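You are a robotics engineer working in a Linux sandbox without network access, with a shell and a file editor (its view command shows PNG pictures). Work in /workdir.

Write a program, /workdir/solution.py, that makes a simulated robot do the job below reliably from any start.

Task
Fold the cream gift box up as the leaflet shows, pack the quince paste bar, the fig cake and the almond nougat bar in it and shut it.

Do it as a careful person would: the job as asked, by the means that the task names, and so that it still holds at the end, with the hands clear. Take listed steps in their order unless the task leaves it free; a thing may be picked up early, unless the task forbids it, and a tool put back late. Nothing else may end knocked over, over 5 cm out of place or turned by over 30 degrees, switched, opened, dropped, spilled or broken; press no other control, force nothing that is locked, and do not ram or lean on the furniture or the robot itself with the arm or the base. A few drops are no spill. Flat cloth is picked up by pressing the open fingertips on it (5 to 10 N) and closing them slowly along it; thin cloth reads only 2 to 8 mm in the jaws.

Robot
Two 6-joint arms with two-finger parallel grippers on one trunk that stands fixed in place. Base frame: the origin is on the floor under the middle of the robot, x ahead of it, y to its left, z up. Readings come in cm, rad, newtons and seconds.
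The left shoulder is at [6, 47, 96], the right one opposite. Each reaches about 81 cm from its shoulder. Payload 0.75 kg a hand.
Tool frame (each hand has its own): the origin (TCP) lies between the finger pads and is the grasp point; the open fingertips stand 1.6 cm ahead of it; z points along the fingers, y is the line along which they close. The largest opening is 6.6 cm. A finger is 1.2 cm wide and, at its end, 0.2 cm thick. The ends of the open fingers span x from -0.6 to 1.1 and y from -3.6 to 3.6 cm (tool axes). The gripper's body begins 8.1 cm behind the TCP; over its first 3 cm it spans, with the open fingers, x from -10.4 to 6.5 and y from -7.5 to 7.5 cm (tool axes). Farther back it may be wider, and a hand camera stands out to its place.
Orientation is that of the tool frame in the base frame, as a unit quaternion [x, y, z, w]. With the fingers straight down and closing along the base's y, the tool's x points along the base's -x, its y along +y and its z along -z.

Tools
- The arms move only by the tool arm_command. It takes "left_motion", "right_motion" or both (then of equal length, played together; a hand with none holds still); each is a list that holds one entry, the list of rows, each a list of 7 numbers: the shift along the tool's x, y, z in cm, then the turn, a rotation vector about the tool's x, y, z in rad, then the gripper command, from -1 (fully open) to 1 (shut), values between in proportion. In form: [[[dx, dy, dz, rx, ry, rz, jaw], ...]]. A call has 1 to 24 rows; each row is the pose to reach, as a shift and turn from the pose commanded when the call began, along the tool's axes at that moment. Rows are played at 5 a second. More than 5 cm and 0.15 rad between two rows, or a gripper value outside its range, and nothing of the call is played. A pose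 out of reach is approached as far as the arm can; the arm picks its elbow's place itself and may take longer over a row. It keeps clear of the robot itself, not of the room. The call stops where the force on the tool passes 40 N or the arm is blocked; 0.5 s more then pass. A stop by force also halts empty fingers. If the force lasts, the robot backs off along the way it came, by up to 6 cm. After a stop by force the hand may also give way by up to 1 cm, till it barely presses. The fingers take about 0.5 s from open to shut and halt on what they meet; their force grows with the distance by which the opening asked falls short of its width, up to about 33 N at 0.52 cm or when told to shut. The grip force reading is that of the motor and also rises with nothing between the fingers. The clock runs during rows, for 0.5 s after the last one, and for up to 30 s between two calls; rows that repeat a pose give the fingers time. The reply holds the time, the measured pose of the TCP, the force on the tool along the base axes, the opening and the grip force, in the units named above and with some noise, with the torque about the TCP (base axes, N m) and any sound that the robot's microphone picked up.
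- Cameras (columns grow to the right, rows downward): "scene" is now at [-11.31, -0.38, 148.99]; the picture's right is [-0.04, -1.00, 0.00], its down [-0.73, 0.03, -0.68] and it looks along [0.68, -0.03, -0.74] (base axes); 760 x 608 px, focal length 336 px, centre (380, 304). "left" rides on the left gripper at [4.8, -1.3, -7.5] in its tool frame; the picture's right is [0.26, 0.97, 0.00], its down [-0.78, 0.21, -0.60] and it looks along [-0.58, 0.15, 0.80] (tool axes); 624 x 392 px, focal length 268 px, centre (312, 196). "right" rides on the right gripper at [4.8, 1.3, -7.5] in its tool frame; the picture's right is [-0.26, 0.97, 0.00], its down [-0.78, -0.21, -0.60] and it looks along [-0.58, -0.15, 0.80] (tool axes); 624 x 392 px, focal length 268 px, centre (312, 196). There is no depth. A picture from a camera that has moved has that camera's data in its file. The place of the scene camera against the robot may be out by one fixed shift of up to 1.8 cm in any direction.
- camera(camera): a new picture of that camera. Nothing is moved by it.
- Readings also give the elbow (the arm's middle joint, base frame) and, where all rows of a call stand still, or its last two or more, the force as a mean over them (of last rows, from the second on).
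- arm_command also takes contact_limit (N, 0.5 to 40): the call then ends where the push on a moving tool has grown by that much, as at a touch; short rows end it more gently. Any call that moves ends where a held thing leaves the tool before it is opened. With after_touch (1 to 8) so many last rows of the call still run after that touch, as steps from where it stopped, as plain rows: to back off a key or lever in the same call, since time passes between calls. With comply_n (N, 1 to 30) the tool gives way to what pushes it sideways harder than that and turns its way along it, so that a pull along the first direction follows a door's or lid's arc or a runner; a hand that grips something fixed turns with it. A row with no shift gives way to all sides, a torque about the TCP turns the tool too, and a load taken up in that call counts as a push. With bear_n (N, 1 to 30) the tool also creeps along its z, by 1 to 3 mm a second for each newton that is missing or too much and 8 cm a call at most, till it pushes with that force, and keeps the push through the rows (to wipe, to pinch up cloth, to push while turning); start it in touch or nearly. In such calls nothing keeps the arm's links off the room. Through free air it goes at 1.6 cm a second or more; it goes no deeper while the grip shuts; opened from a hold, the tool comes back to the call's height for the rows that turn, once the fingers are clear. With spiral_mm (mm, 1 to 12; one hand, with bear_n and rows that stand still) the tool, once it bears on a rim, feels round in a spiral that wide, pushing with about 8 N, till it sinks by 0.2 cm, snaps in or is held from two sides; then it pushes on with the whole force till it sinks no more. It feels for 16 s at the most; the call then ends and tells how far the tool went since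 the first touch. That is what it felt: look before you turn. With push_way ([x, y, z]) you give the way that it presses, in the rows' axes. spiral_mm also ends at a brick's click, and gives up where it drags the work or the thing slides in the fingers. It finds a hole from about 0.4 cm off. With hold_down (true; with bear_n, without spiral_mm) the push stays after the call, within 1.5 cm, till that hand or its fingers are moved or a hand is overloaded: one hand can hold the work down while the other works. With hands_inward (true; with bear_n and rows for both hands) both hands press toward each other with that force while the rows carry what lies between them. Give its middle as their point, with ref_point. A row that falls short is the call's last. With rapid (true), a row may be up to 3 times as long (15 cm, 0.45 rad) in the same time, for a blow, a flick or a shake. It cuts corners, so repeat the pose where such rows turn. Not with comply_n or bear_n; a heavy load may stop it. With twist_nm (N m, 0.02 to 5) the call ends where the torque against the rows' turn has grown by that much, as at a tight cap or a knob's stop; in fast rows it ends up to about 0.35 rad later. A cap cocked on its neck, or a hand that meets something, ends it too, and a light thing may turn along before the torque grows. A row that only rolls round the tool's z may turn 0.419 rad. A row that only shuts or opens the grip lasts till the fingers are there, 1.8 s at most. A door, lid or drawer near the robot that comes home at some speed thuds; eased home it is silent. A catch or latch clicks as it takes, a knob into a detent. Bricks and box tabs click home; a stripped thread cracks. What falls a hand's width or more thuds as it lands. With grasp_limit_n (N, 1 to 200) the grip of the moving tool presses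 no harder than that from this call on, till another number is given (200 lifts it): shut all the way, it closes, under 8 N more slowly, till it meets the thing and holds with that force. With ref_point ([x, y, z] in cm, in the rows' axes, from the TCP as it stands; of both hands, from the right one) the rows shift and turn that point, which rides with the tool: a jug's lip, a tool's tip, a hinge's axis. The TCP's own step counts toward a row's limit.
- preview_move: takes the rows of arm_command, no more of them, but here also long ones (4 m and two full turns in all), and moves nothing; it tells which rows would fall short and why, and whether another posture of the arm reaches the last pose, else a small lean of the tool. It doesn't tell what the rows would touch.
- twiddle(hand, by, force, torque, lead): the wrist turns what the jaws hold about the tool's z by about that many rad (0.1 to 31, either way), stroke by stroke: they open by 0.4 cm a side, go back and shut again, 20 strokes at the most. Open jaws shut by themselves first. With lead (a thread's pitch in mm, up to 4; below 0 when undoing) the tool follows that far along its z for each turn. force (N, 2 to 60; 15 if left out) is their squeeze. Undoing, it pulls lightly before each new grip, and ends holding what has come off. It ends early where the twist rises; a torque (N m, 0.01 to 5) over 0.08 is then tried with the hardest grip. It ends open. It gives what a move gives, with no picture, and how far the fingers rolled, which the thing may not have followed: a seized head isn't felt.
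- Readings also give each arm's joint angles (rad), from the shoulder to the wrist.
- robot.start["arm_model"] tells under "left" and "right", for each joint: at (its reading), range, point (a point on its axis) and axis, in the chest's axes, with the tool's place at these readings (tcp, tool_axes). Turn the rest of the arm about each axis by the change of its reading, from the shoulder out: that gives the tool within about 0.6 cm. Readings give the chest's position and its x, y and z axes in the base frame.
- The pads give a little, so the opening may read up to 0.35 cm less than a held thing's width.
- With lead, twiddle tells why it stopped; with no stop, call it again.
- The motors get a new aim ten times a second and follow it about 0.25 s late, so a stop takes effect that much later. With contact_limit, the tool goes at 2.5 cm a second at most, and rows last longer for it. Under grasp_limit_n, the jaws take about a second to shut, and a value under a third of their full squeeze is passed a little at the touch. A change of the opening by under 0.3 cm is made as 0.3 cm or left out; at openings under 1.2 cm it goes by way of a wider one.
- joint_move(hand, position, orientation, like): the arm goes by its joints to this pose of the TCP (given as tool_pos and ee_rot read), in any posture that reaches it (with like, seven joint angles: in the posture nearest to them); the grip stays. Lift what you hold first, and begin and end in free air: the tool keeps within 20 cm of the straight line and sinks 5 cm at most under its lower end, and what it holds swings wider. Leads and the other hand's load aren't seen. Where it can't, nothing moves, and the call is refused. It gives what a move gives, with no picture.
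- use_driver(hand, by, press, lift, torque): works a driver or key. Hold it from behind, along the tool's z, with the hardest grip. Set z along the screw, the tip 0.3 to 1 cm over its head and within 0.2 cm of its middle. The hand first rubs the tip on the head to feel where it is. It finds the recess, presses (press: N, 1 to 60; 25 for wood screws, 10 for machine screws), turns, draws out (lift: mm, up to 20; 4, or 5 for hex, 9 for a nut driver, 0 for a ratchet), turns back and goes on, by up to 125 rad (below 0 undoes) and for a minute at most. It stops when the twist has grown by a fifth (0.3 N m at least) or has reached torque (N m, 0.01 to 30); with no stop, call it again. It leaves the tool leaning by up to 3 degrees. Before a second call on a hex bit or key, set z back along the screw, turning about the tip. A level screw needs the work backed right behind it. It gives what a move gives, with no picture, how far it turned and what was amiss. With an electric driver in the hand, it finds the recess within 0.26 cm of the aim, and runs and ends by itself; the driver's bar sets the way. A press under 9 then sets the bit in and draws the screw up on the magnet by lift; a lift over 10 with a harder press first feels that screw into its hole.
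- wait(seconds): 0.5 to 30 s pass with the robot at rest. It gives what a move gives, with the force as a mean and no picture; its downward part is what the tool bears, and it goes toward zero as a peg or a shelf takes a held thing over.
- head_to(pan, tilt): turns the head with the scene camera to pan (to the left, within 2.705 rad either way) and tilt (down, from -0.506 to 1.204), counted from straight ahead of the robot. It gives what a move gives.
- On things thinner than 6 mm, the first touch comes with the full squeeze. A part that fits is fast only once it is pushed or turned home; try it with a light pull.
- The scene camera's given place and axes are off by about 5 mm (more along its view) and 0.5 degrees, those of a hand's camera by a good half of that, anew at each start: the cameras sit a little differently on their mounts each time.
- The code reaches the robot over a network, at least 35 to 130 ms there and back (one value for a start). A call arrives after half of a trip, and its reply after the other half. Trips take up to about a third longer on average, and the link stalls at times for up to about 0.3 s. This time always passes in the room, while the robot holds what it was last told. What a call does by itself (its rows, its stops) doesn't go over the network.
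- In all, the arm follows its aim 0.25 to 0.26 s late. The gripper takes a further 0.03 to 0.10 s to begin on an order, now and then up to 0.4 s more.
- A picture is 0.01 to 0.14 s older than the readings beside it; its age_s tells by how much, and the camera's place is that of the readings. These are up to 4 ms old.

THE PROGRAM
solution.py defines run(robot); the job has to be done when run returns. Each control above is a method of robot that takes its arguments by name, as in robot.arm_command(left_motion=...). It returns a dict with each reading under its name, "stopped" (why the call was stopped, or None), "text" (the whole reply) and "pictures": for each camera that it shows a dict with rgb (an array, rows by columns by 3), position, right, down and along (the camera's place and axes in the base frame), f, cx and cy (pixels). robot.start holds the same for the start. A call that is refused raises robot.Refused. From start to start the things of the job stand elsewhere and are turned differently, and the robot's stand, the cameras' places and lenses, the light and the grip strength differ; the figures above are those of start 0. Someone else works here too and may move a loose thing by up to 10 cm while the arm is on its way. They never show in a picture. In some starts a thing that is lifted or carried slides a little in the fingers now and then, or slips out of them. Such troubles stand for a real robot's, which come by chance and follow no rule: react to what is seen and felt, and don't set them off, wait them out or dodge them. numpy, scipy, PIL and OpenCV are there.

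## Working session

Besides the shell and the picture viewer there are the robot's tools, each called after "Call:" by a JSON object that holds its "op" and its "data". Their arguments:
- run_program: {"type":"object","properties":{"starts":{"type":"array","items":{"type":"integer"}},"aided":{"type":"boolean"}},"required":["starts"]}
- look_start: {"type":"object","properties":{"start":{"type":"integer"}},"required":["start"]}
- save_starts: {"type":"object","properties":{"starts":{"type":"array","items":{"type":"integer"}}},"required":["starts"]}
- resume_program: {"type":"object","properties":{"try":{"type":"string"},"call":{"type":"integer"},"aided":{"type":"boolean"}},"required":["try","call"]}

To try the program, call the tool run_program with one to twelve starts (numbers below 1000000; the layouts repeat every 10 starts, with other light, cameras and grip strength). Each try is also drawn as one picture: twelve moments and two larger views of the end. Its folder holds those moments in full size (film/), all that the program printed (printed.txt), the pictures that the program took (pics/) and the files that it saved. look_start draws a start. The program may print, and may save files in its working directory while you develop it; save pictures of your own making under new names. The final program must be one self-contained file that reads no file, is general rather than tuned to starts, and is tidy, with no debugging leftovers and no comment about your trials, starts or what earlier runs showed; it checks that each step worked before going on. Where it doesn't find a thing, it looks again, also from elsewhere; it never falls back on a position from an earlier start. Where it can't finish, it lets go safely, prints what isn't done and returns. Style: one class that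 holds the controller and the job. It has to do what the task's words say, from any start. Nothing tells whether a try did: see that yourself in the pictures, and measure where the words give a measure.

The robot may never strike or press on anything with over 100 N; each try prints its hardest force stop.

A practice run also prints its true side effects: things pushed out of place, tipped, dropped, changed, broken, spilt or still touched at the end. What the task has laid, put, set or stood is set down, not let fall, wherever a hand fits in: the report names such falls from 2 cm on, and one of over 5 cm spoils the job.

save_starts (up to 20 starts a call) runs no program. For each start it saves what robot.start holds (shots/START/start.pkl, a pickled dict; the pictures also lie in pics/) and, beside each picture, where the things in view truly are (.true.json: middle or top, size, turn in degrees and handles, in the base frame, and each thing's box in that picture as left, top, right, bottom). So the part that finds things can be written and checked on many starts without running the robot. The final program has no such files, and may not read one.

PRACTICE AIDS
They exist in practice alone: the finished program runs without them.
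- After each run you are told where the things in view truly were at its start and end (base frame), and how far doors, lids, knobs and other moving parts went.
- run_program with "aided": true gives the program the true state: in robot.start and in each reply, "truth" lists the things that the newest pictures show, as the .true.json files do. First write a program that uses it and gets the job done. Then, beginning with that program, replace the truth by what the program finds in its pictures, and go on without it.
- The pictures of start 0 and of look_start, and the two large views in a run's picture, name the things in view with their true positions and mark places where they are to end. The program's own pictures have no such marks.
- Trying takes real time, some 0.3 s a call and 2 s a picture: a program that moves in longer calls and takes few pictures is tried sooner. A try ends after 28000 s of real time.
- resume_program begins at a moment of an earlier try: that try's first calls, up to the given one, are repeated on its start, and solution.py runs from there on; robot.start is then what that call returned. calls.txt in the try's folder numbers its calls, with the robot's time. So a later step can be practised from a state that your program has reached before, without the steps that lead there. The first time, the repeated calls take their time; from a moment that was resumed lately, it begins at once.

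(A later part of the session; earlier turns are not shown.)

View /workdir/v/b.png

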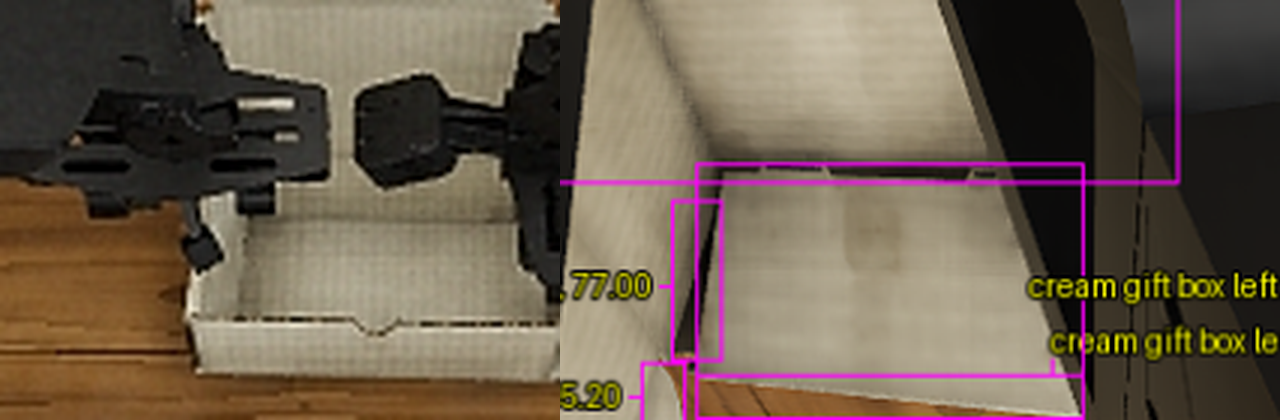

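```bash
cd /workdir && ls && wc -l src/* && cat src/a_head.py
```

```text
dev
pics
runs
shots
solution.py
src
start0
v
  340 src/a_head.py
  396 src/b_core.py
  248 src/c_fold.py
   93 src/d_pack.py
   88 src/z_dev.py
 1165 total
"""Folds a roll-end gift box from its flat blank, packs three sweets in it and shuts it.

Lengths are in cm, angles in degrees (joint angles in rad), forces in N. The box frame has its
origin on the table under the middle of the box's floor, u to the right, v to the lid, z up.
"""
import itertools

import cv2
import numpy as np
from scipy.ndimage import gaussian_filter, map_coordinates
from scipy.optimize import least_squares
from scipy.spatial.transform import Rotation

HANDS = {"left": -1, "right": 1}
OTHER = {"left": "right", "right": "left"}
UP = np.array([0.0, 0.0, 1.0])


class Failure(Exception):
    """A step of the job could not be done."""


class OutOfReach(Failure):
    """An arm cannot take the pose asked of it."""


def unit(v):
    return np.asarray(v, float) / np.linalg.norm(v)


def wrap(angle, period=360.0):
    return (angle + period / 2) % period - period / 2


def cosd(angle):
    return np.cos(np.radians(angle))


def sind(angle):
    return np.sin(np.radians(angle))


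def rx(angle):
    c, s = cosd(angle), sind(angle)
    return np.array([[1, 0, 0], [0, c, -s], [0, s, c]])


def ry(angle):
    c, s = cosd(angle), sind(angle)
    return np.array([[c, 0, s], [0, 1, 0], [-s, 0, c]])


def rz(angle):
    c, s = cosd(angle), sind(angle)
    return np.array([[c, -s, 0], [s, c, 0], [0, 0, 1]])


def from_rotvec(v):
    return cv2.Rodrigues(np.array(v, float))[0]


def to_rotvec(matrix):
    return Rotation.from_matrix(matrix).as_rotvec()


# ---------------------------------------------------------------------------------------- arms

SHOULDER = np.array([6.0, -47.0, 96.0])
MIRROR = np.diag([1.0, -1.0, 1.0])
FINGERS_DOWN = np.diag([-1.0, 1.0, -1.0])
FLANGE = np.array([[0.0, 0, 1], [0, 1, 0], [-1, 0, 0]])
TIP = np.array([0.36, 0.0, 1.6])  # midway between the fingertips, in the tool frame
OPEN = 6.6
JOINT_LAG = np.array([0.002, 0.0135, 0.007, 0.003, 0.003, 0.003])  # friction over stiffness
JOINT_SAG = np.array([0.0, 0.013, -0.006, 0.0, 0.005, 0.0])
JOINT_STIFFNESS = np.array([85.0, 280.0, 270.0, 45.0, 100.0, 15.0])  # N m / rad


def lean(azimuth, elevation, roll=0.0):
    """Tool axes with the wrist in this direction from the fingertips; at roll 0 the jaws are level."""
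    return rz(azimuth + 180) @ ry(elevation - 90) @ FINGERS_DOWN @ rz(roll)


def forward(hand, q):
    """Fingertip point and tool axes at these joint angles."""
    a = np.degrees(q)
    upper = rz(a[0]) @ ry(a[1])
    fore = upper @ ry(a[2] - 90)
    axes = fore @ rx(a[3]) @ ry(a[4]) @ rx(a[5]) @ FLANGE
    tip = SHOULDER + upper @ [6, 0, 30] + fore @ [30, 0, 0] + axes @ (TIP + [0, 0, 20])
    return (MIRROR @ tip, MIRROR @ axes @ MIRROR) if hand == "left" else (tip, axes)


def inverse(hand, tip, axes):
    """Joint angles for this fingertip point and these tool axes."""
    if hand == "left":
        tip, axes = MIRROR @ tip, MIRROR @ axes @ MIRROR
    wrist = tip - axes @ (TIP + [0, 0, 20]) - SHOULDER
    upper, fore, crook = np.hypot(6, 30), 30.0, np.arctan2(6, 30)
    if np.linalg.norm(wrist) > 59.9:
        raise OutOfReach(f"the {hand} arm is too short")
    bend = np.arccos((wrist @ wrist - upper ** 2 - fore ** 2) / (2 * upper * fore))
    waist = np.arctan2(wrist[1], wrist[0])
    shoulder = (np.arctan2(np.hypot(*wrist[:2]), wrist[2]) - crook
                - np.arctan2(fore * np.sin(bend), upper + fore * np.cos(bend)))
    local = (rz(np.degrees(waist)) @ ry(np.degrees(shoulder + bend + crook) - 90)).T @ axes
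    pitch = np.arccos(np.clip(local[0, 2], -1, 1))
    twist = np.arctan2(local[1, 2], -local[2, 2])
    jaws = (rx(np.degrees(twist)) @ ry(np.degrees(pitch))).T @ local[:, 1]
    roll = np.arctan2(jaws[2], jaws[1])
    if shoulder > 1.17 or not 0.1 < pitch < 2.12 or max(abs(twist), abs(roll)) > 2.95:
        raise OutOfReach(f"a joint of the {hand} arm is at its limit: {np.round([shoulder, twist, pitch, roll], 2)}")
    return np.array([waist, shoulder, bend + crook, twist, pitch, roll])


def yielding(hand, q, force):
    """How far the joints' aims must lead for the fingertips to push with this force."""
    if not force.any():
        return np.zeros(6)
    tip = forward(hand, q)[0]
    levers = np.array([forward(hand, q + 1e-5 * e)[0] - tip for e in np.eye(6)]) / 1e-3
    return levers @ force / JOINT_STIFFNESS


# ----------------------------------------------------------------------------------------- box

CARD = 0.3
HALF_DEPTH, HALF_WIDTH = 5.75, 10.33  # creases round the floor


def both_halves(points):
    return points + [(-u, v) for u, v in points[::-1]]


def make_panels():
    """Each panel's parent, a point on its crease, the way outward from it, and its flat outline."""
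    panels = {
        "floor": (None, (0, 0), (1, 0), both_halves([(10.33, -5.75), (10.33, 5.75)])),
        "front": ("floor", (0, -5.75), (0, -1), both_halves([(9.98, -11.05), (9.98, -5.75)])),
        "back": ("floor", (0, 5.75), (0, 1), both_halves([(9.98, 5.75), (9.98, 11.03)])),
        "lid": ("back", (0, 11.03), (0, 1), both_halves([(9.2, 11.03), (9.2, 22.2)])),
        "tuck": ("lid", (0, 22.2), (0, 1), both_halves([(8.85, 22.2), (8.85, 25.2), (8.3, 26.4), (7.0, 26.95)])),
    }
    ear = [(9.98, 5.95), (15.0, 5.95), (15.5, 6.2), (15.5, 9.3), (12.8, 10.7), (9.98, 10.95)]
    for hand, side in HANDS.items():
        for name, parent, outline in (
                ("front ear", "front", [(u, -v) for u, v in ear]),
                ("back ear", "back", ear),
                ("outer", "floor", [(10.33, -5.75), (15.64, -5.75), (15.64, 5.75), (10.33, 5.75)]),
                ("top", f"{hand} outer", [(15.64, -5.6), (16.3, -5.6), (16.3, 5.6), (15.64, 5.6)]),
                ("inner", f"{hand} top", [(16.3, -5.45), (21.6, -5.3), (21.6, 5.3), (16.3, 5.45)]),
                ("wing", "lid", [(9.2, 11.1), (11.2, 12.2), (13.0, 14.6), (13.8, 17.2), (13.8, 20.3), (9.2, 21.6)])):
            panels[f"{hand} {name}"] = (parent, (side * outline[0][0], 0), (side, 0),
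                                        [(side * u, v) for u, v in outline])
    return {name: (parent, np.array([*point, CARD / 2]), np.array([*way, 0.0]),
                   np.array([(u, v, CARD / 2) for u, v in outline]))
            for name, (parent, point, way, outline) in panels.items()}


PANELS = make_panels()


def panel_frames(folds):
    """For each panel, the turn and shift that take its flat points to where these folds put them."""
    frames = {None: (np.eye(3), np.zeros(3))}
    for name, (parent, point, way, _) in PANELS.items():
        turn, shift = frames[parent]
        fold = from_rotvec(np.array([way[1], -way[0], 0]) * np.radians(folds.get(name, 0.0)))
        frames[name] = (turn @ fold, shift + turn @ (point - fold @ point))
    return frames


def rim_samples(outline, spacing=0.4):
    """Points along a convex outline, with the edge's direction and its outward normal at each."""
    rows = []
    for a, b in zip(outline, np.roll(outline, -1, 0)):
        count = int(np.linalg.norm(b - a) / spacing)
        normal = np.cross(unit(b - a), UP)
        normal *= np.sign(normal @ (a - outline.mean(0)))
        rows += [(a + (b - a) * (k + 0.5) / count, unit(b - a), normal) for k in range(count)]
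    return np.array(rows)


RIMS = {name: rim_samples(panel[3]) for name, panel in PANELS.items()}
RIM_OWNER = np.concatenate([np.full(len(rim), k) for k, rim in enumerate(RIMS.values())])
RIM = np.concatenate(list(RIMS.values()))


def folded(folds, points, owners):
    """Flat points of the blank, each on the panel with that number, after folding."""
    frames = panel_frames(folds)
    turns = np.array([frames[name][0] for name in PANELS])
    shifts = np.array([frames[name][1] for name in PANELS])
    return np.einsum("nij,nj->ni", turns[owners], points) + shifts[owners]


# ------------------------------------------------------------------------------------ pictures

# outlines of the two fingertips as the right hand's camera sees them, in the tool frame
FINGER_OUTLINES = np.array([[(0.6, 4.15, 1.62), (0.88, 3.3, 1.62), (-0.16, 3.3, 1.62), (-1.21, 3.68, 1.62)],
                            [(0.6, -4.37, 1.62), (0.88, -3.3, 1.62), (-0.16, -3.3, 1.62), (-1.3, -4.04, 1.62)]])


def project(view, pose, points):
    """Pixels of these points for a camera at this pose (position, axes); nan behind the camera."""
    d = (points - pose[0]) @ pose[1]
    depth = np.where(d[..., 2:] > 1.0, d[..., 2:], np.nan)
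    return view["centre"] + view["f"] * d[..., :2] / depth


def sample(image, pixels):
    pixels = np.nan_to_num(pixels, nan=-9.0)
    return map_coordinates(image, [pixels[..., 1], pixels[..., 0]], order=1, cval=0.0)


def silhouette(view, pose, folds):
    """Mask of the pixels that the card covers."""
    mask = np.zeros(view["blue"].shape, np.uint8)
    frames = panel_frames(folds)
    for name, panel in PANELS.items():
        turn, shift = frames[name]
        corners = np.concatenate([panel[3] + CARD / 2 * UP, panel[3] - CARD / 2 * UP]) @ turn.T + shift
        pixels = project(view, pose, corners)
        if np.isfinite(pixels).all():
            cv2.fillConvexPoly(mask, cv2.convexHull(np.int32(pixels * 16)), 1, shift=4)
    return mask


def match_rim(view, pose, folds, reach):
    """Finds the card's edge against the table within reach pixels of where it is expected.

    Returns the flat points that were found, their panels, their pixels and the edge's normals.
    """
    def seen(points):
        return project(view, pose, folded(folds, points, RIM_OWNER))

    middle = seen(RIM[:, 0])
    normal = (seen(RIM[:, 0] + 0.05 * RIM[:, 1]) - middle)[:, ::-1] * [1, -1]
    normal /= np.linalg.norm(normal, axis=1, keepdims=True) + 1e-9
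    normal *= np.sign(((seen(RIM[:, 0] + 0.05 * RIM[:, 2]) - middle) * normal).sum(1))[:, None]
    face = np.sign(((seen(RIM[:, 0] + 0.05 * UP) - middle) * normal).sum(1))
    points = RIM[:, 0] + np.nan_to_num(face)[:, None] * CARD / 2 * UP
    pixels = seen(points)
    covered = silhouette(view, pose, folds).astype(np.float32)
    keep = np.isfinite(pixels + normal).all(1)
    keep &= (sample(covered, pixels + 2 * normal) < 0.3) & (sample(covered, pixels + 4 * normal) < 0.3)
    points, owners, pixels, normal = points[keep], RIM_OWNER[keep], pixels[keep], normal[keep]

    steps = np.arange(-reach - 3, reach + 3.1, 0.5)
    line = pixels[:, None] + normal[:, None] * steps[:, None]
    blue, card, wood = (sample(view[key], line) for key in ("blue", "card", "wood"))
    drop = (blue[:, 4:-8] - blue[:, 8:-4]) * (card[:, :-12] > 0.5) * (wood[:, 12:] > 0.5)
    best = np.argmax(drop * np.exp(-0.5 * (steps[6:-6] / reach) ** 2), 1).clip(1, drop.shape[1] - 2)
    before, peak, after = (drop[np.arange(len(best)), best + k] for k in (-1, 0, 1))
    offset = steps[6:-6][best] + 0.5 * np.clip(0.5 * (before - after) / np.minimum(before - 2 * peak + after, -1e-3), -1, 1)
    good = peak > 14
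    return points[good], owners[good], (pixels + normal * offset[:, None])[good], normal[good]


def align(views, state, spread, reaches):
    """Fits the parameters x so that the card's outline lies on its edges in all the views.

    state(x) gives the cameras' poses in the box frame and the folds; spread is how far each
    parameter may well be from zero. Returns x, its covariance and the number of edge points that fit.
    """
    x = np.zeros(len(spread))
    prior = np.diag(1 / np.square(spread))
    information, fitting = prior, 0
    for reach in reaches:
        poses, folds = state(x)
        matches = [match_rim(view, pose, folds, reach) for view, pose in zip(views, poses)]

        def errors(y):
            poses, folds = state(y)
            return np.nan_to_num(np.concatenate([
                ((project(view, pose, folded(folds, points, owners)) - pixels) * normal).sum(1)
                for view, pose, (points, owners, pixels, normal) in zip(views, poses, matches)]))

        error = errors(x)
        slopes = np.column_stack([(errors(x + 1e-3 * s * e) - error) / (1e-3 * s)
                                  for s, e in zip(spread, np.eye(len(x)))])
        for _ in range(5):
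            weight = 0.2 / ((0.2 * reach) ** 2 + error ** 2)
            information = slopes.T @ (slopes * weight[:, None]) + prior
            step = -np.linalg.solve(information, slopes.T @ (weight * error) + prior @ x)
            x, error = x + step, error + slopes @ step
        fitting = int((abs(error) < 1.0).sum())
    return x, np.linalg.inv(information), fitting


def find_finger(view, pixels):
    """How far a fingertip's outline lies in the picture from these pixels."""
    points, normals = [], []
    for a, b in zip(pixels, pixels[1:]):
        normal = unit((b - a)[::-1] * [1, -1])
        normals += [normal * np.sign(normal @ (a - pixels.mean(0)))] * 12
        points += list(a + (b - a) * np.linspace(0.1, 0.9, 12)[:, None])
    points, normals = np.array(points), np.array(normals)
    shift = np.zeros(2)
    for span, step in ((24, 1.0), (1.2, 0.15)):
        grid = shift + np.array(list(itertools.product(np.arange(-span, span + 0.01, step), repeat=2)))
        inside, outside = (sample(view["red"], grid[:, None] + points + k * normals) for k in (-1, 1))
        dark = sample(view["red"], grid[:, None] + points - 4 * normals) < 70
        shift = grid[np.argmax((np.sqrt((outside - inside).clip(0)) * dark).sum(1))]
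    return shift


# ------------------------------------------------------------------------------------- packets

WRAPPERS = {"quince paste bar": (0.585, 0.304, 0.111), "fig cake": (0.385, 0.23, 0.385),
            "almond nougat bar": (0.308, 0.452, 0.24)}  # shares of red, green and blue
PACKET = np.array([7.8, 4.2, 2.1])


def match_packet(view, pose, name, middle, span, cell, yaws):
    """Looks for a packet's top, a white label in a frame of its wrapper's colour, within span of this point.

    Returns how well it fits, and the x, y and yaw at which it fits best.
    """
    half, reach = int(6 / cell), int((span + 6) / cell)
    x, y = np.mgrid[-reach:reach + 1, -reach:reach + 1] * cell
    pixels = project(view, pose, middle + np.dstack([x, y, 0 * x]))
    rgb = np.dstack([sample(view[key], pixels) for key in ("red", "green", "blue")])
    light = rgb.sum(2)
    wrapper, white = (np.clip(1.6 - np.linalg.norm(rgb / (light[..., None] + 1) - colour, axis=2) / 0.06, 0, 1)
                      for colour in (WRAPPERS[name], 1 / 3))
    layers = np.float32(np.dstack([wrapper, white * np.clip(light / 200 - 0.7, 0, 1)]))
    x, y = np.mgrid[-half:half + 1, -half:half + 1] * cell
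    best = (0.0, None)
    for yaw in yaws:
        along, across = abs(x * cosd(yaw) + y * sind(yaw)), abs(y * cosd(yaw) - x * sind(yaw))
        top, label = (np.clip(np.minimum(part * PACKET[0] - along, part * PACKET[1] - across) / cell + 0.5, 0, 1)
                      for part in (0.5, 0.35))
        round_it = np.maximum(along - PACKET[0] / 2, across - PACKET[1] / 2) > 1.4
        frame, label, round_it = (mask / mask.sum() for mask in (top - label, label, round_it))
        shape = np.float32(np.dstack([frame + 0.2 * label - round_it, 0.8 * label - 0.6 * frame - 0.2 * round_it]))
        _, score, _, (column, row) = cv2.minMaxLoc(cv2.matchTemplate(layers, shape, cv2.TM_CCORR))
        if score > best[0]:
            best = (score, np.array([*(middle[:2] + (np.array([row, column]) + half - reach) * cell), yaw]))
    return best
```

```bash
cd /workdir && cat src/b_core.py
```

```text
def to_table(view, pose, height, key, cell=0.5):
    """A layer of the view as a map of the plane at this height: rows along x, columns along y."""
    x, y = np.meshgrid(np.arange(*MAP_X, cell), np.arange(*MAP_Y, cell), indexing="ij")
    return sample(view[key], project(view, pose, np.stack([x, y, np.full_like(x, height)], -1)))


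MAP_X, MAP_Y = (-10.0, 95.0), (-70.0, 70.0)
WORK_YAW = -90.0  # the lid points away from the robot
PRESS_POINTS = [np.array([side * u, v, CARD]) for side in (-1, 1) for u, v in (
    (19, 0), (13, 0), (12.7, -8.3), (12.7, 8.3), (11.3, 18), (6, 24.5), (7, -8.4), (7, 13), (7, 0))]
BLANK_MIDDLE = np.array([0.0, 6.0, 0.0])
HOLD_FORCE = 17.0


class BoxPacker:
    """Drives both arms and does the job."""

    def __init__(self, robot):
        self.robot = robot
        self.reading = robot.start
        self.offset = {hand: np.zeros(6) for hand in HANDS}  # true joint angles less the readings
        self.mount_error = {camera: np.zeros(6) for camera in (*HANDS, "scene")}
        self.white = {}
        self.goal, self.aim, self.way, self.push, self.jaw = {}, {}, {}, {}, {}
        for hand in HANDS:
            self.resync(hand)
            self.jaw[hand] = self.width(hand)
        self.sightings, self.fingertips, self.stations = [], [], []
        self.origin, self.yaw, self.folds = np.zeros(3), 0.0, {}
        self.sounds = []

    # ------------------------------------------------------------------------------------ motion

    def joints(self, hand):
        return np.array(self.reading[f"{hand}_joint angles"])[[0, 1, 3, 4, 5, 6]]

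    def width(self, hand):
        return self.reading[f"{hand}_gripper_width"]

    def where(self, hand):
        return forward(hand, self.joints(hand) + self.offset[hand])

    def resync(self, hand):
        """Takes the arm's measured posture as its commanded one, as the robot does after a stop."""
        self.goal[hand] = self.joints(hand) + self.offset[hand]
        self.aim[hand] = self.joints(hand) - JOINT_SAG
        self.way[hand], self.push[hand] = np.zeros(6), np.zeros(3)

    def rows(self, hand, waypoints, step):
        """Straight lines through the waypoints (tip, axes, jaw, push), cut into rows; None keeps a value."""
        last = [*forward(hand, self.goal[hand]), self.jaw[hand], self.push[hand]]
        rows = []
        for waypoint in waypoints:
            tip, axes, jaw, push = [old if new is None else np.asarray(new, float)
                                    for old, new in itertools.zip_longest(last, waypoint)]
            turn = to_rotvec(last[1].T @ axes)
            count = int(np.ceil(max(1, np.linalg.norm(tip - last[0]) / step - 1e-6, np.linalg.norm(turn) / 0.11,
                                    np.linalg.norm(push - last[3]) / 5)))
            for part in np.arange(1, count + 1) / count:
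                q = inverse(hand, last[0] + part * (tip - last[0]), last[1] @ from_rotvec(part * turn))
                rows.append((q, last[2] + part * (jaw - last[2]), last[3] + part * (push - last[3])))
            last = [tip, axes, jaw, push]
        return rows

    def joint_rows(self, hand, tip, axes, jaw):
        """Rows that blend the joint angles, for a flight whose straight line the wrist cannot follow."""
        start, end = self.goal[hand], inverse(hand, tip, axes)
        rows, last = [], forward(hand, start)
        for part in np.linspace(0, 1, 400)[1:]:
            q = start + (end - start) * part
            pose = forward(hand, q)
            if part == 1 or np.linalg.norm(pose[0] - last[0]) > 3.0 or np.linalg.norm(to_rotvec(last[1].T @ pose[1])) > 0.1:
                rows.append((q, jaw, np.zeros(3)))
                last = pose
        return rows

    def play(self, paths, hold=0, settle=False, **options):
        """Plays rows on one arm or both, leading each joint by its friction; False after a stop."""
        length = max(map(len, paths.values())) + hold
        for first in range(0, length, 24):
            motions = {}
            for hand, path in paths.items():
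                tip0, axes0 = forward(hand, self.aim[hand])
                motion = []
                for k in range(first, min(first + 24, length)):
                    q, jaw, push = path[min(k, len(path) - 1)]
                    self.way[hand] = np.clip(self.way[hand] + (q - self.goal[hand]) / 0.002, -1, 1)
                    self.aim[hand] = (q - self.offset[hand] - JOINT_SAG + JOINT_LAG * self.way[hand]
                                      + yielding(hand, q, push))
                    self.goal[hand], self.jaw[hand], self.push[hand] = q, float(jaw), push
                    tip, axes = forward(hand, self.aim[hand])
                    shift = axes0.T @ (tip - axes @ TIP - tip0) + TIP
                    motion.append(np.r_[shift, to_rotvec(axes0.T @ axes), np.clip(1 - 2 * jaw / OPEN, -1, 1)].tolist())
                motions[f"{hand}_motion"] = [motion]
            self.reading = self.robot.arm_command(**motions, **options)
            if self.reading["stopped"] or "out of reach" in self.reading["text"]:
                for hand in paths:
                    self.resync(hand)
                return False
        if settle:
            for hand in paths:
                error = self.joints(hand) + self.offset[hand] - self.goal[hand]
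                self.aim[hand] = self.aim[hand] + 0.7 * error * (abs(self.way[hand]) > 0.99)
        return True

    def move(self, hand, *waypoints, step=3.0, **options):
        return self.play({hand: self.rows(hand, waypoints, step)}, **options)

    def move_both(self, waypoints, step=3.0, **options):
        """Moves the hands together, so that they pass each of their waypoints at the same time."""
        return self.play({hand: self.rows(hand, points, step) for hand, points in waypoints.items()}, **options)

    def fly(self, targets):
        """Takes hands through free air to (tip, axes, jaw)."""
        paths = {}
        for hand, target in targets.items():
            try:
                paths[hand] = self.rows(hand, [target], 3.5)
                if abs(np.diff([self.goal[hand]] + [row[0] for row in paths[hand]], axis=0)).max() > 0.3:
                    raise OutOfReach("the wrist would flip")
            except OutOfReach:
                paths[hand] = self.joint_rows(hand, *target[:3])
        if not self.play(paths, hold=1, settle=True):
            raise Failure("an arm was stopped on its way")

    def at(self, point):
        return self.origin + rz(self.yaw) @ point

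    def pose(self, hand, point, axes, jaw=0.0, finger=(0, 0, 0), push=(0, 0, 0)):
        """A waypoint from values in the box frame, given as for the right hand and mirrored for the left.

        The point is midway between the fingertips, or on the one that lies more in the direction finger.
        """
        flip = rz(self.yaw) @ np.diag([HANDS[hand], 1.0, 1.0])
        tip = point - axes[:, 1] * np.sign(axes[:, 1] @ finger) * jaw / 2
        return self.origin + flip @ tip, flip @ axes @ np.diag([1.0, HANDS[hand], 1.0]), jaw, flip @ push

    def room_pose(self, hand, point, azimuth, elevation, roll=0.0):
        """The same from values in the base frame, with the height counted from the table."""
        flip = MIRROR if hand == "left" else np.eye(3)
        return flip @ point + self.origin[2] * UP, flip @ lean(azimuth, elevation, roll) @ flip

    def park(self):
        self.fly({hand: (*self.room_pose(hand, (27, -41, 99 - self.origin[2]), -160, 85), OPEN) for hand in HANDS})

    # ------------------------------------------------------------------------------------ seeing

    def take(self, camera):
        """A new picture, white-balanced and split into the layers that the searches use."""
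        picture = self.robot.camera(camera=camera)["pictures"][camera]
        rgb = gaussian_filter(picture["rgb"].astype(np.float32), (0.7, 0.7, 0))
        bright = (rgb[..., 0] > 150) & (rgb[..., 2] > 0.64 * rgb[..., 0])
        if camera not in self.white and bright.sum() > 3000:
            self.white[camera] = np.median(rgb[bright], 0)
        red, green, blue = np.moveaxis(rgb * 205 / self.white.get(camera, np.array([210, 200, 180])), -1, 0)
        axes = Rotation.from_matrix(np.column_stack([picture[key] for key in ("right", "down", "along")])).as_matrix()
        view = {"camera": camera, "f": picture["f"], "centre": np.array([picture["cx"], picture["cy"]]) - 0.5,
                "mount": (np.array(picture["position"]), axes), "q": None,
                "red": red, "green": green, "blue": blue,
                "card": np.float32((blue > 0.66 * red) & (red > 78) & (green > 0.8 * red)),
                "wood": np.float32((blue < 0.6 * red) & (red > 40) & (green < 0.88 * red))}
        if camera in HANDS:
            view["q"] = self.joints(camera)
            tip, tool = forward(camera, view["q"])
            view["mount"] = (tool.T @ (view["mount"][0] - tip) + TIP, tool.T @ axes)
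        return view

    @staticmethod
    def mounted(view, error):
        return view["mount"][0] + error[:3], view["mount"][1] @ from_rotvec(error[3:])

    def camera_pose(self, view, offset=None, mount_error=None):
        """Where the camera truly was, in the base frame."""
        camera = view["camera"]
        position, axes = self.mounted(view, (mount_error or self.mount_error)[camera])
        if camera not in HANDS:
            return position, axes
        tip, tool = forward(camera, view["q"] + (offset or self.offset)[camera])
        return tip + tool @ (position - TIP), tool @ axes

    @staticmethod
    def in_box_frame(pose, origin, yaw):
        return rz(-yaw) @ (pose[0] - origin), rz(-yaw) @ pose[1]

    def search_blank(self, view):
        """Looks for the flat blank's shape all over the table, and for the table's height by its size."""
        pose, best = self.camera_pose(view), (0.0, None, None)
        heights = [self.origin[2]] if self.stations else np.arange(66.0, 84.0, 2.0)
        shapes = {}
        for yaw in range(-180, 180, 4):
            shape = np.zeros((65, 65), np.uint8)
            for panel in PANELS.values():
                cv2.fillConvexPoly(shape, np.int32(((panel[3] @ rz(yaw).T)[:, 1::-1] + 32) * 16), 1, shift=4)
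            ring = cv2.dilate(shape, np.ones((7, 7), np.uint8)) - shape
            shapes[yaw] = np.float32(shape / shape.sum() - ring / ring.sum())
        for height in heights:
            signs = np.float32(to_table(view, pose, height, "card", 1.0) - to_table(view, pose, height, "wood", 1.0))
            for yaw, shape in shapes.items():
                _, score, _, (column, row) = cv2.minMaxLoc(cv2.matchTemplate(signs, shape, cv2.TM_CCORR))
                if score > best[0]:
                    best = (score, np.array([MAP_X[0] + row + 32, MAP_Y[0] + column + 32, height]), yaw)
        if best[0] < 0.85:
            return False
        _, self.origin, self.yaw = best
        return self.track([view], reaches=(6, 4, 3, 2), slack=2.0) > 60

    def track(self, views, free=(), reaches=(12, 8, 5, 3, 2), slack=1.0):
        """Refines the box's place and the folds named in free; returns how many edge points agree."""
        cameras = [self.camera_pose(view) for view in views]

        def unpack(x):
            return (self.origin + [x[0], x[1], 0], self.yaw + x[2],
                    {**self.folds, **{name: self.folds.get(name, 0.0) + d for name, d in zip(free, x[3:])}})

        def state(x):
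            origin, yaw, folds = unpack(x)
            return [self.in_box_frame(camera, origin, yaw) for camera in cameras], folds

        x, _, fitting = align(views, state, np.r_[slack, slack, 3 * slack, [6.0] * len(free)], reaches)
        self.origin, self.yaw, self.folds = unpack(x)
        return fitting

    def sight(self, view):
        """Notes where the camera stood against the flat blank, and where it saw the fingertips."""
        position, axes = self.in_box_frame(self.camera_pose(view), self.origin, self.yaw)
        own = view["camera"] in HANDS

        def state(x):
            return [(position + x[:3], from_rotvec(x[3:]) @ axes)], {}

        spread = [1.0] * 3 + [0.06] * 3 if own else [3.0] * 3 + [0.04] * 3
        x, covariance, fitting = align([view], state, np.array(spread),
                                       (35, 25, 15, 8, 5, 3, 2) if own else (6, 4, 3, 2))
        note = {key: view[key] for key in ("camera", "q", "mount", "f", "centre")}
        if fitting > 45:
            noise = np.diag(np.square([0.05] * 3 + [0.002] * 3)) if own else 0.0
            self.sightings.append({**note, "pose": state(x)[0][0], "station": len(self.stations) - 1,
                                   "weight": np.linalg.inv(np.linalg.cholesky(covariance + noise))})
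        if own and self.width(view["camera"]) > OPEN - 0.1:
            for outline in FINGER_OUTLINES * [1, HANDS[view["camera"]], 1]:
                pixels = project(view, view["mount"], outline)
                self.fingertips.append({**note, "point": outline[1:3].mean(0), "pixel": find_finger(view, pixels)
                                        + project(view, view["mount"], outline[1:3].mean(0))})

    def calibrate(self):
        """Fits joint offsets, camera mounts, table height and the blank's places to all the sightings."""
        spread = np.r_[[0.04] * 12, ([0.25] * 3 + [0.005] * 3) * 2, [1.2] * 3 + [0.009] * 3]

        def unpack(x):
            return (dict(zip(HANDS, x[:12].reshape(2, 6))), dict(zip(self.mount_error, x[12:30].reshape(3, 6))),
                    x[30], x[31:].reshape(-1, 3))

        def errors(x):
            offset, mount_error, height, stations = unpack(x)
            rows = [x[:30] / spread]
            for note in self.sightings:
                bx, by, yaw = stations[note["station"]]
                position, axes = self.in_box_frame(self.camera_pose(note, offset, mount_error), [bx, by, height], yaw)
                rows.append(note["weight"] @ np.r_[position - note["pose"][0], to_rotvec(axes @ note["pose"][1].T)])
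            for note in self.fingertips:
                mount = self.mounted(note, mount_error[note["camera"]])
                rows.append((project(note, mount, note["point"]) - note["pixel"]) / 1.5)
            return np.concatenate(rows)

        start = np.r_[np.ravel(list(self.offset.values())), np.ravel(list(self.mount_error.values())),
                      self.origin[2], np.ravel(self.stations)]
        fit = least_squares(errors, start, loss="soft_l1", f_scale=2.0, x_scale="jac", max_nfev=30)
        offset, self.mount_error, height, stations = unpack(fit.x)
        for hand in HANDS:
            self.goal[hand] = self.goal[hand] + offset[hand] - self.offset[hand]
        self.offset, self.stations = offset, list(stations)
        self.origin, self.yaw = np.array([*stations[-1][:2], height]), stations[-1][2]
        return fit

    def find_blank(self):
        """Finds the flat blank in the scene camera, moving the arms out of the way if need be."""
        for attempt in range(3):
            view = self.take("scene")
            if self.search_blank(view):
                return view
            self.fly({hand: (*self.room_pose(hand, (26, -44, 99 + 3 * attempt - self.origin[2]), -170, 85), OPEN) for hand in HANDS})
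        raise Failure("the flat box is not to be seen")

    def survey(self, poses):
        """Takes pictures of the blank from these poses of both hands and calibrates the robot with them."""
        for _ in range(3):
            view = self.find_blank()
            origin, yaw, count = self.origin, self.yaw, len(self.sightings)
            self.stations.append(np.array([*origin[:2], yaw]))
            self.sight(view)
            for pose in poses:
                self.fly({hand: (*self.room_pose(hand, *pose), OPEN) for hand in HANDS})
                for hand in HANDS:
                    self.sight(self.take(hand))
            self.park()
            self.find_blank()
            if np.linalg.norm(self.origin - origin) < 0.3 and abs(wrap(self.yaw - yaw)) < 1.0:
                return self.calibrate()
            del self.sightings[count:], self.stations[-1]
        raise Failure("the box does not lie still")

    def map_table(self, view):
        """Notes the part of the table that is seen to be there, and where the things at its back begin."""
        pose = self.camera_pose(view)
        wood = np.uint8(to_table(view, pose, self.origin[2], "wood", 1.0) > 0.5)
        _, labels, stats, _ = cv2.connectedComponentsWithStats(cv2.morphologyEx(wood, cv2.MORPH_OPEN, np.ones((3, 3))))
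        rows, columns = np.nonzero(labels == 1 + np.argmax(stats[1:, cv2.CC_STAT_AREA]))
        self.table = cv2.convexHull(np.float32(np.c_[rows + MAP_X[0], columns + MAP_Y[0]]))
        blank = silhouette(view, self.in_box_frame(pose, self.origin, self.yaw), self.folds)
        view["other"] = view["card"] * (1 - cv2.dilate(blank, np.ones((7, 7), np.uint8)))
        x = np.arange(*MAP_X, 0.5)
        middle = abs(np.arange(*MAP_Y, 0.5)) < 25
        blocked = (to_table(view, pose, self.origin[2], "other")[:, middle] > 0.5).sum(1) > 16
        self.far = x[np.argmax((blocked & (x > 50)) | (x > 80))]

    # ------------------------------------------------------------------------- moving the blank

    def blank_path(self, middle, turn, count):
        """The blank's origin and yaw while its middle goes straight to this place and it turns so far."""
        start = self.at(BLANK_MIDDLE)
        return [(start + part * (middle - start) - rz(self.yaw + part * turn) @ BLANK_MIDDLE, self.yaw + part * turn)
                for part in np.linspace(0, 1, count)]

    def plan_drag(self, middle, turn):
        """The two points, as far apart as can be, by which the hands can take the blank along that path."""
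        path = self.blank_path(middle, turn, 4)
        farthest = [(origin + RIM[::4, 0] @ rz(yaw).T)[:, 0].max() for origin, yaw in path]
        if max(farthest) > max(self.far - 1.0, farthest[0] + 0.1):
            return None
        tracks = {hand: [] for hand in HANDS}
        for hand, point in itertools.product(HANDS, PRESS_POINTS):
            track = np.array([origin + rz(yaw) @ point for origin, yaw in path])
            try:
                for tip in track:
                    inverse(hand, tip, self.drag_axes(hand))
            except OutOfReach:
                continue
            if all(tip[0] > 28 and cv2.pointPolygonTest(self.table, tuple(map(float, tip[:2])), True) > 1 for tip in track):
                tracks[hand].append((point, track))
        pairs = [(np.linalg.norm(a - b), {"left": a, "right": b})
                 for (a, left), (b, right) in itertools.product(tracks["left"], tracks["right"])
                 if (left - right)[:, 1].min() > 9]
        apart, points = max(pairs, key=lambda pair: pair[0], default=(0, None))
        return points if apart > 22 or abs(turn) < 15 else None

    def drag_axes(self, hand):
        return self.room_pose(hand, (0, 0, 0), -112, 58)[1]

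    def drag(self, points, middle, turn):
        """Presses two fingertips on the blank and slides it over the table."""
        path = self.blank_path(middle, turn, 9)
        tracks = {hand: np.array([origin + rz(yaw) @ point for origin, yaw in path]) + 0.3 * UP
                  for hand, point in points.items()}
        self.fly({hand: (track[0] + 7 * UP, self.drag_axes(hand), 0.0) for hand, track in tracks.items()})
        self.move_both({hand: [(track[0] + 1.5 * UP,)] for hand, track in tracks.items()}, step=1.5, settle=True)
        self.move_both({hand: [(track[0],), (None, None, None, -10 * UP)] for hand, track in tracks.items()}, step=0.5)
        pace = max(np.linalg.norm(np.diff(track, axis=0), axis=1).max() for track in tracks.values())
        paths = {}
        for hand, track in tracks.items():
            fine = np.array([np.interp(np.linspace(0, 8, int(8 * pace) + 4), range(9), c) for c in track.T]).T
            paths[hand] = [(b, None, None, 5 * (b - a) / (np.linalg.norm(b - a) + 0.05) - 10 * UP)
                           for a, b in zip(fine, fine[1:])]
        self.play({hand: [(inverse(hand, tip, self.drag_axes(hand)), 0.0, push) for tip, _, _, push in path]
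                   for hand, path in paths.items()}, hold=1)
        self.move_both({hand: [(self.where(hand)[0], None, None, np.zeros(3)), (self.where(hand)[0] + 7 * UP,)]
                        for hand in HANDS}, step=2.0)
        self.origin, self.yaw = path[-1]

    def place_blank(self):
        """Slides and turns the flat blank to where both arms can work on it, with its lid away from the robot."""
        for _ in range(12):
            self.map_table(self.find_blank())
            goal = np.array([min(self.far - 22.5, 44.0), 0.0, self.origin[2]])
            pivot = np.array([min(self.far - 26.5, 43.0), 0.0, self.origin[2]])
            needed = wrap(WORK_YAW - self.yaw)
            if abs(needed) < 4 and np.linalg.norm(self.at(BLANK_MIDDLE) - goal) < 1.6:
                return
            for limit in (60, 48, 36, 24, 12, 0):
                turn = np.clip(needed, -limit, limit)
                middle = goal if turn == needed else pivot
                points = self.plan_drag(middle, turn)
                if points:
                    self.drag(points, middle, turn)
                    self.park()
                    break
        raise Failure("the flat box could not be brought into place")

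    def prepare(self):
        self.robot.head_to(pan=0.0, tilt=0.95)
        self.park()
        self.survey([((36, -14, 20), -130, 85, 0), ((42, -15, 16), -100, 62, 35), ((33, -13, 17), -130, 60, 80)])
        self.place_blank()
        self.survey([((38, -17, 9), -90, 35, 90), ((48, -14, 11), -90, 45, 90), ((36, -11, 11), -110, 65, 0),
                     ((38, -12, 13), -150, 55, 60)])
```

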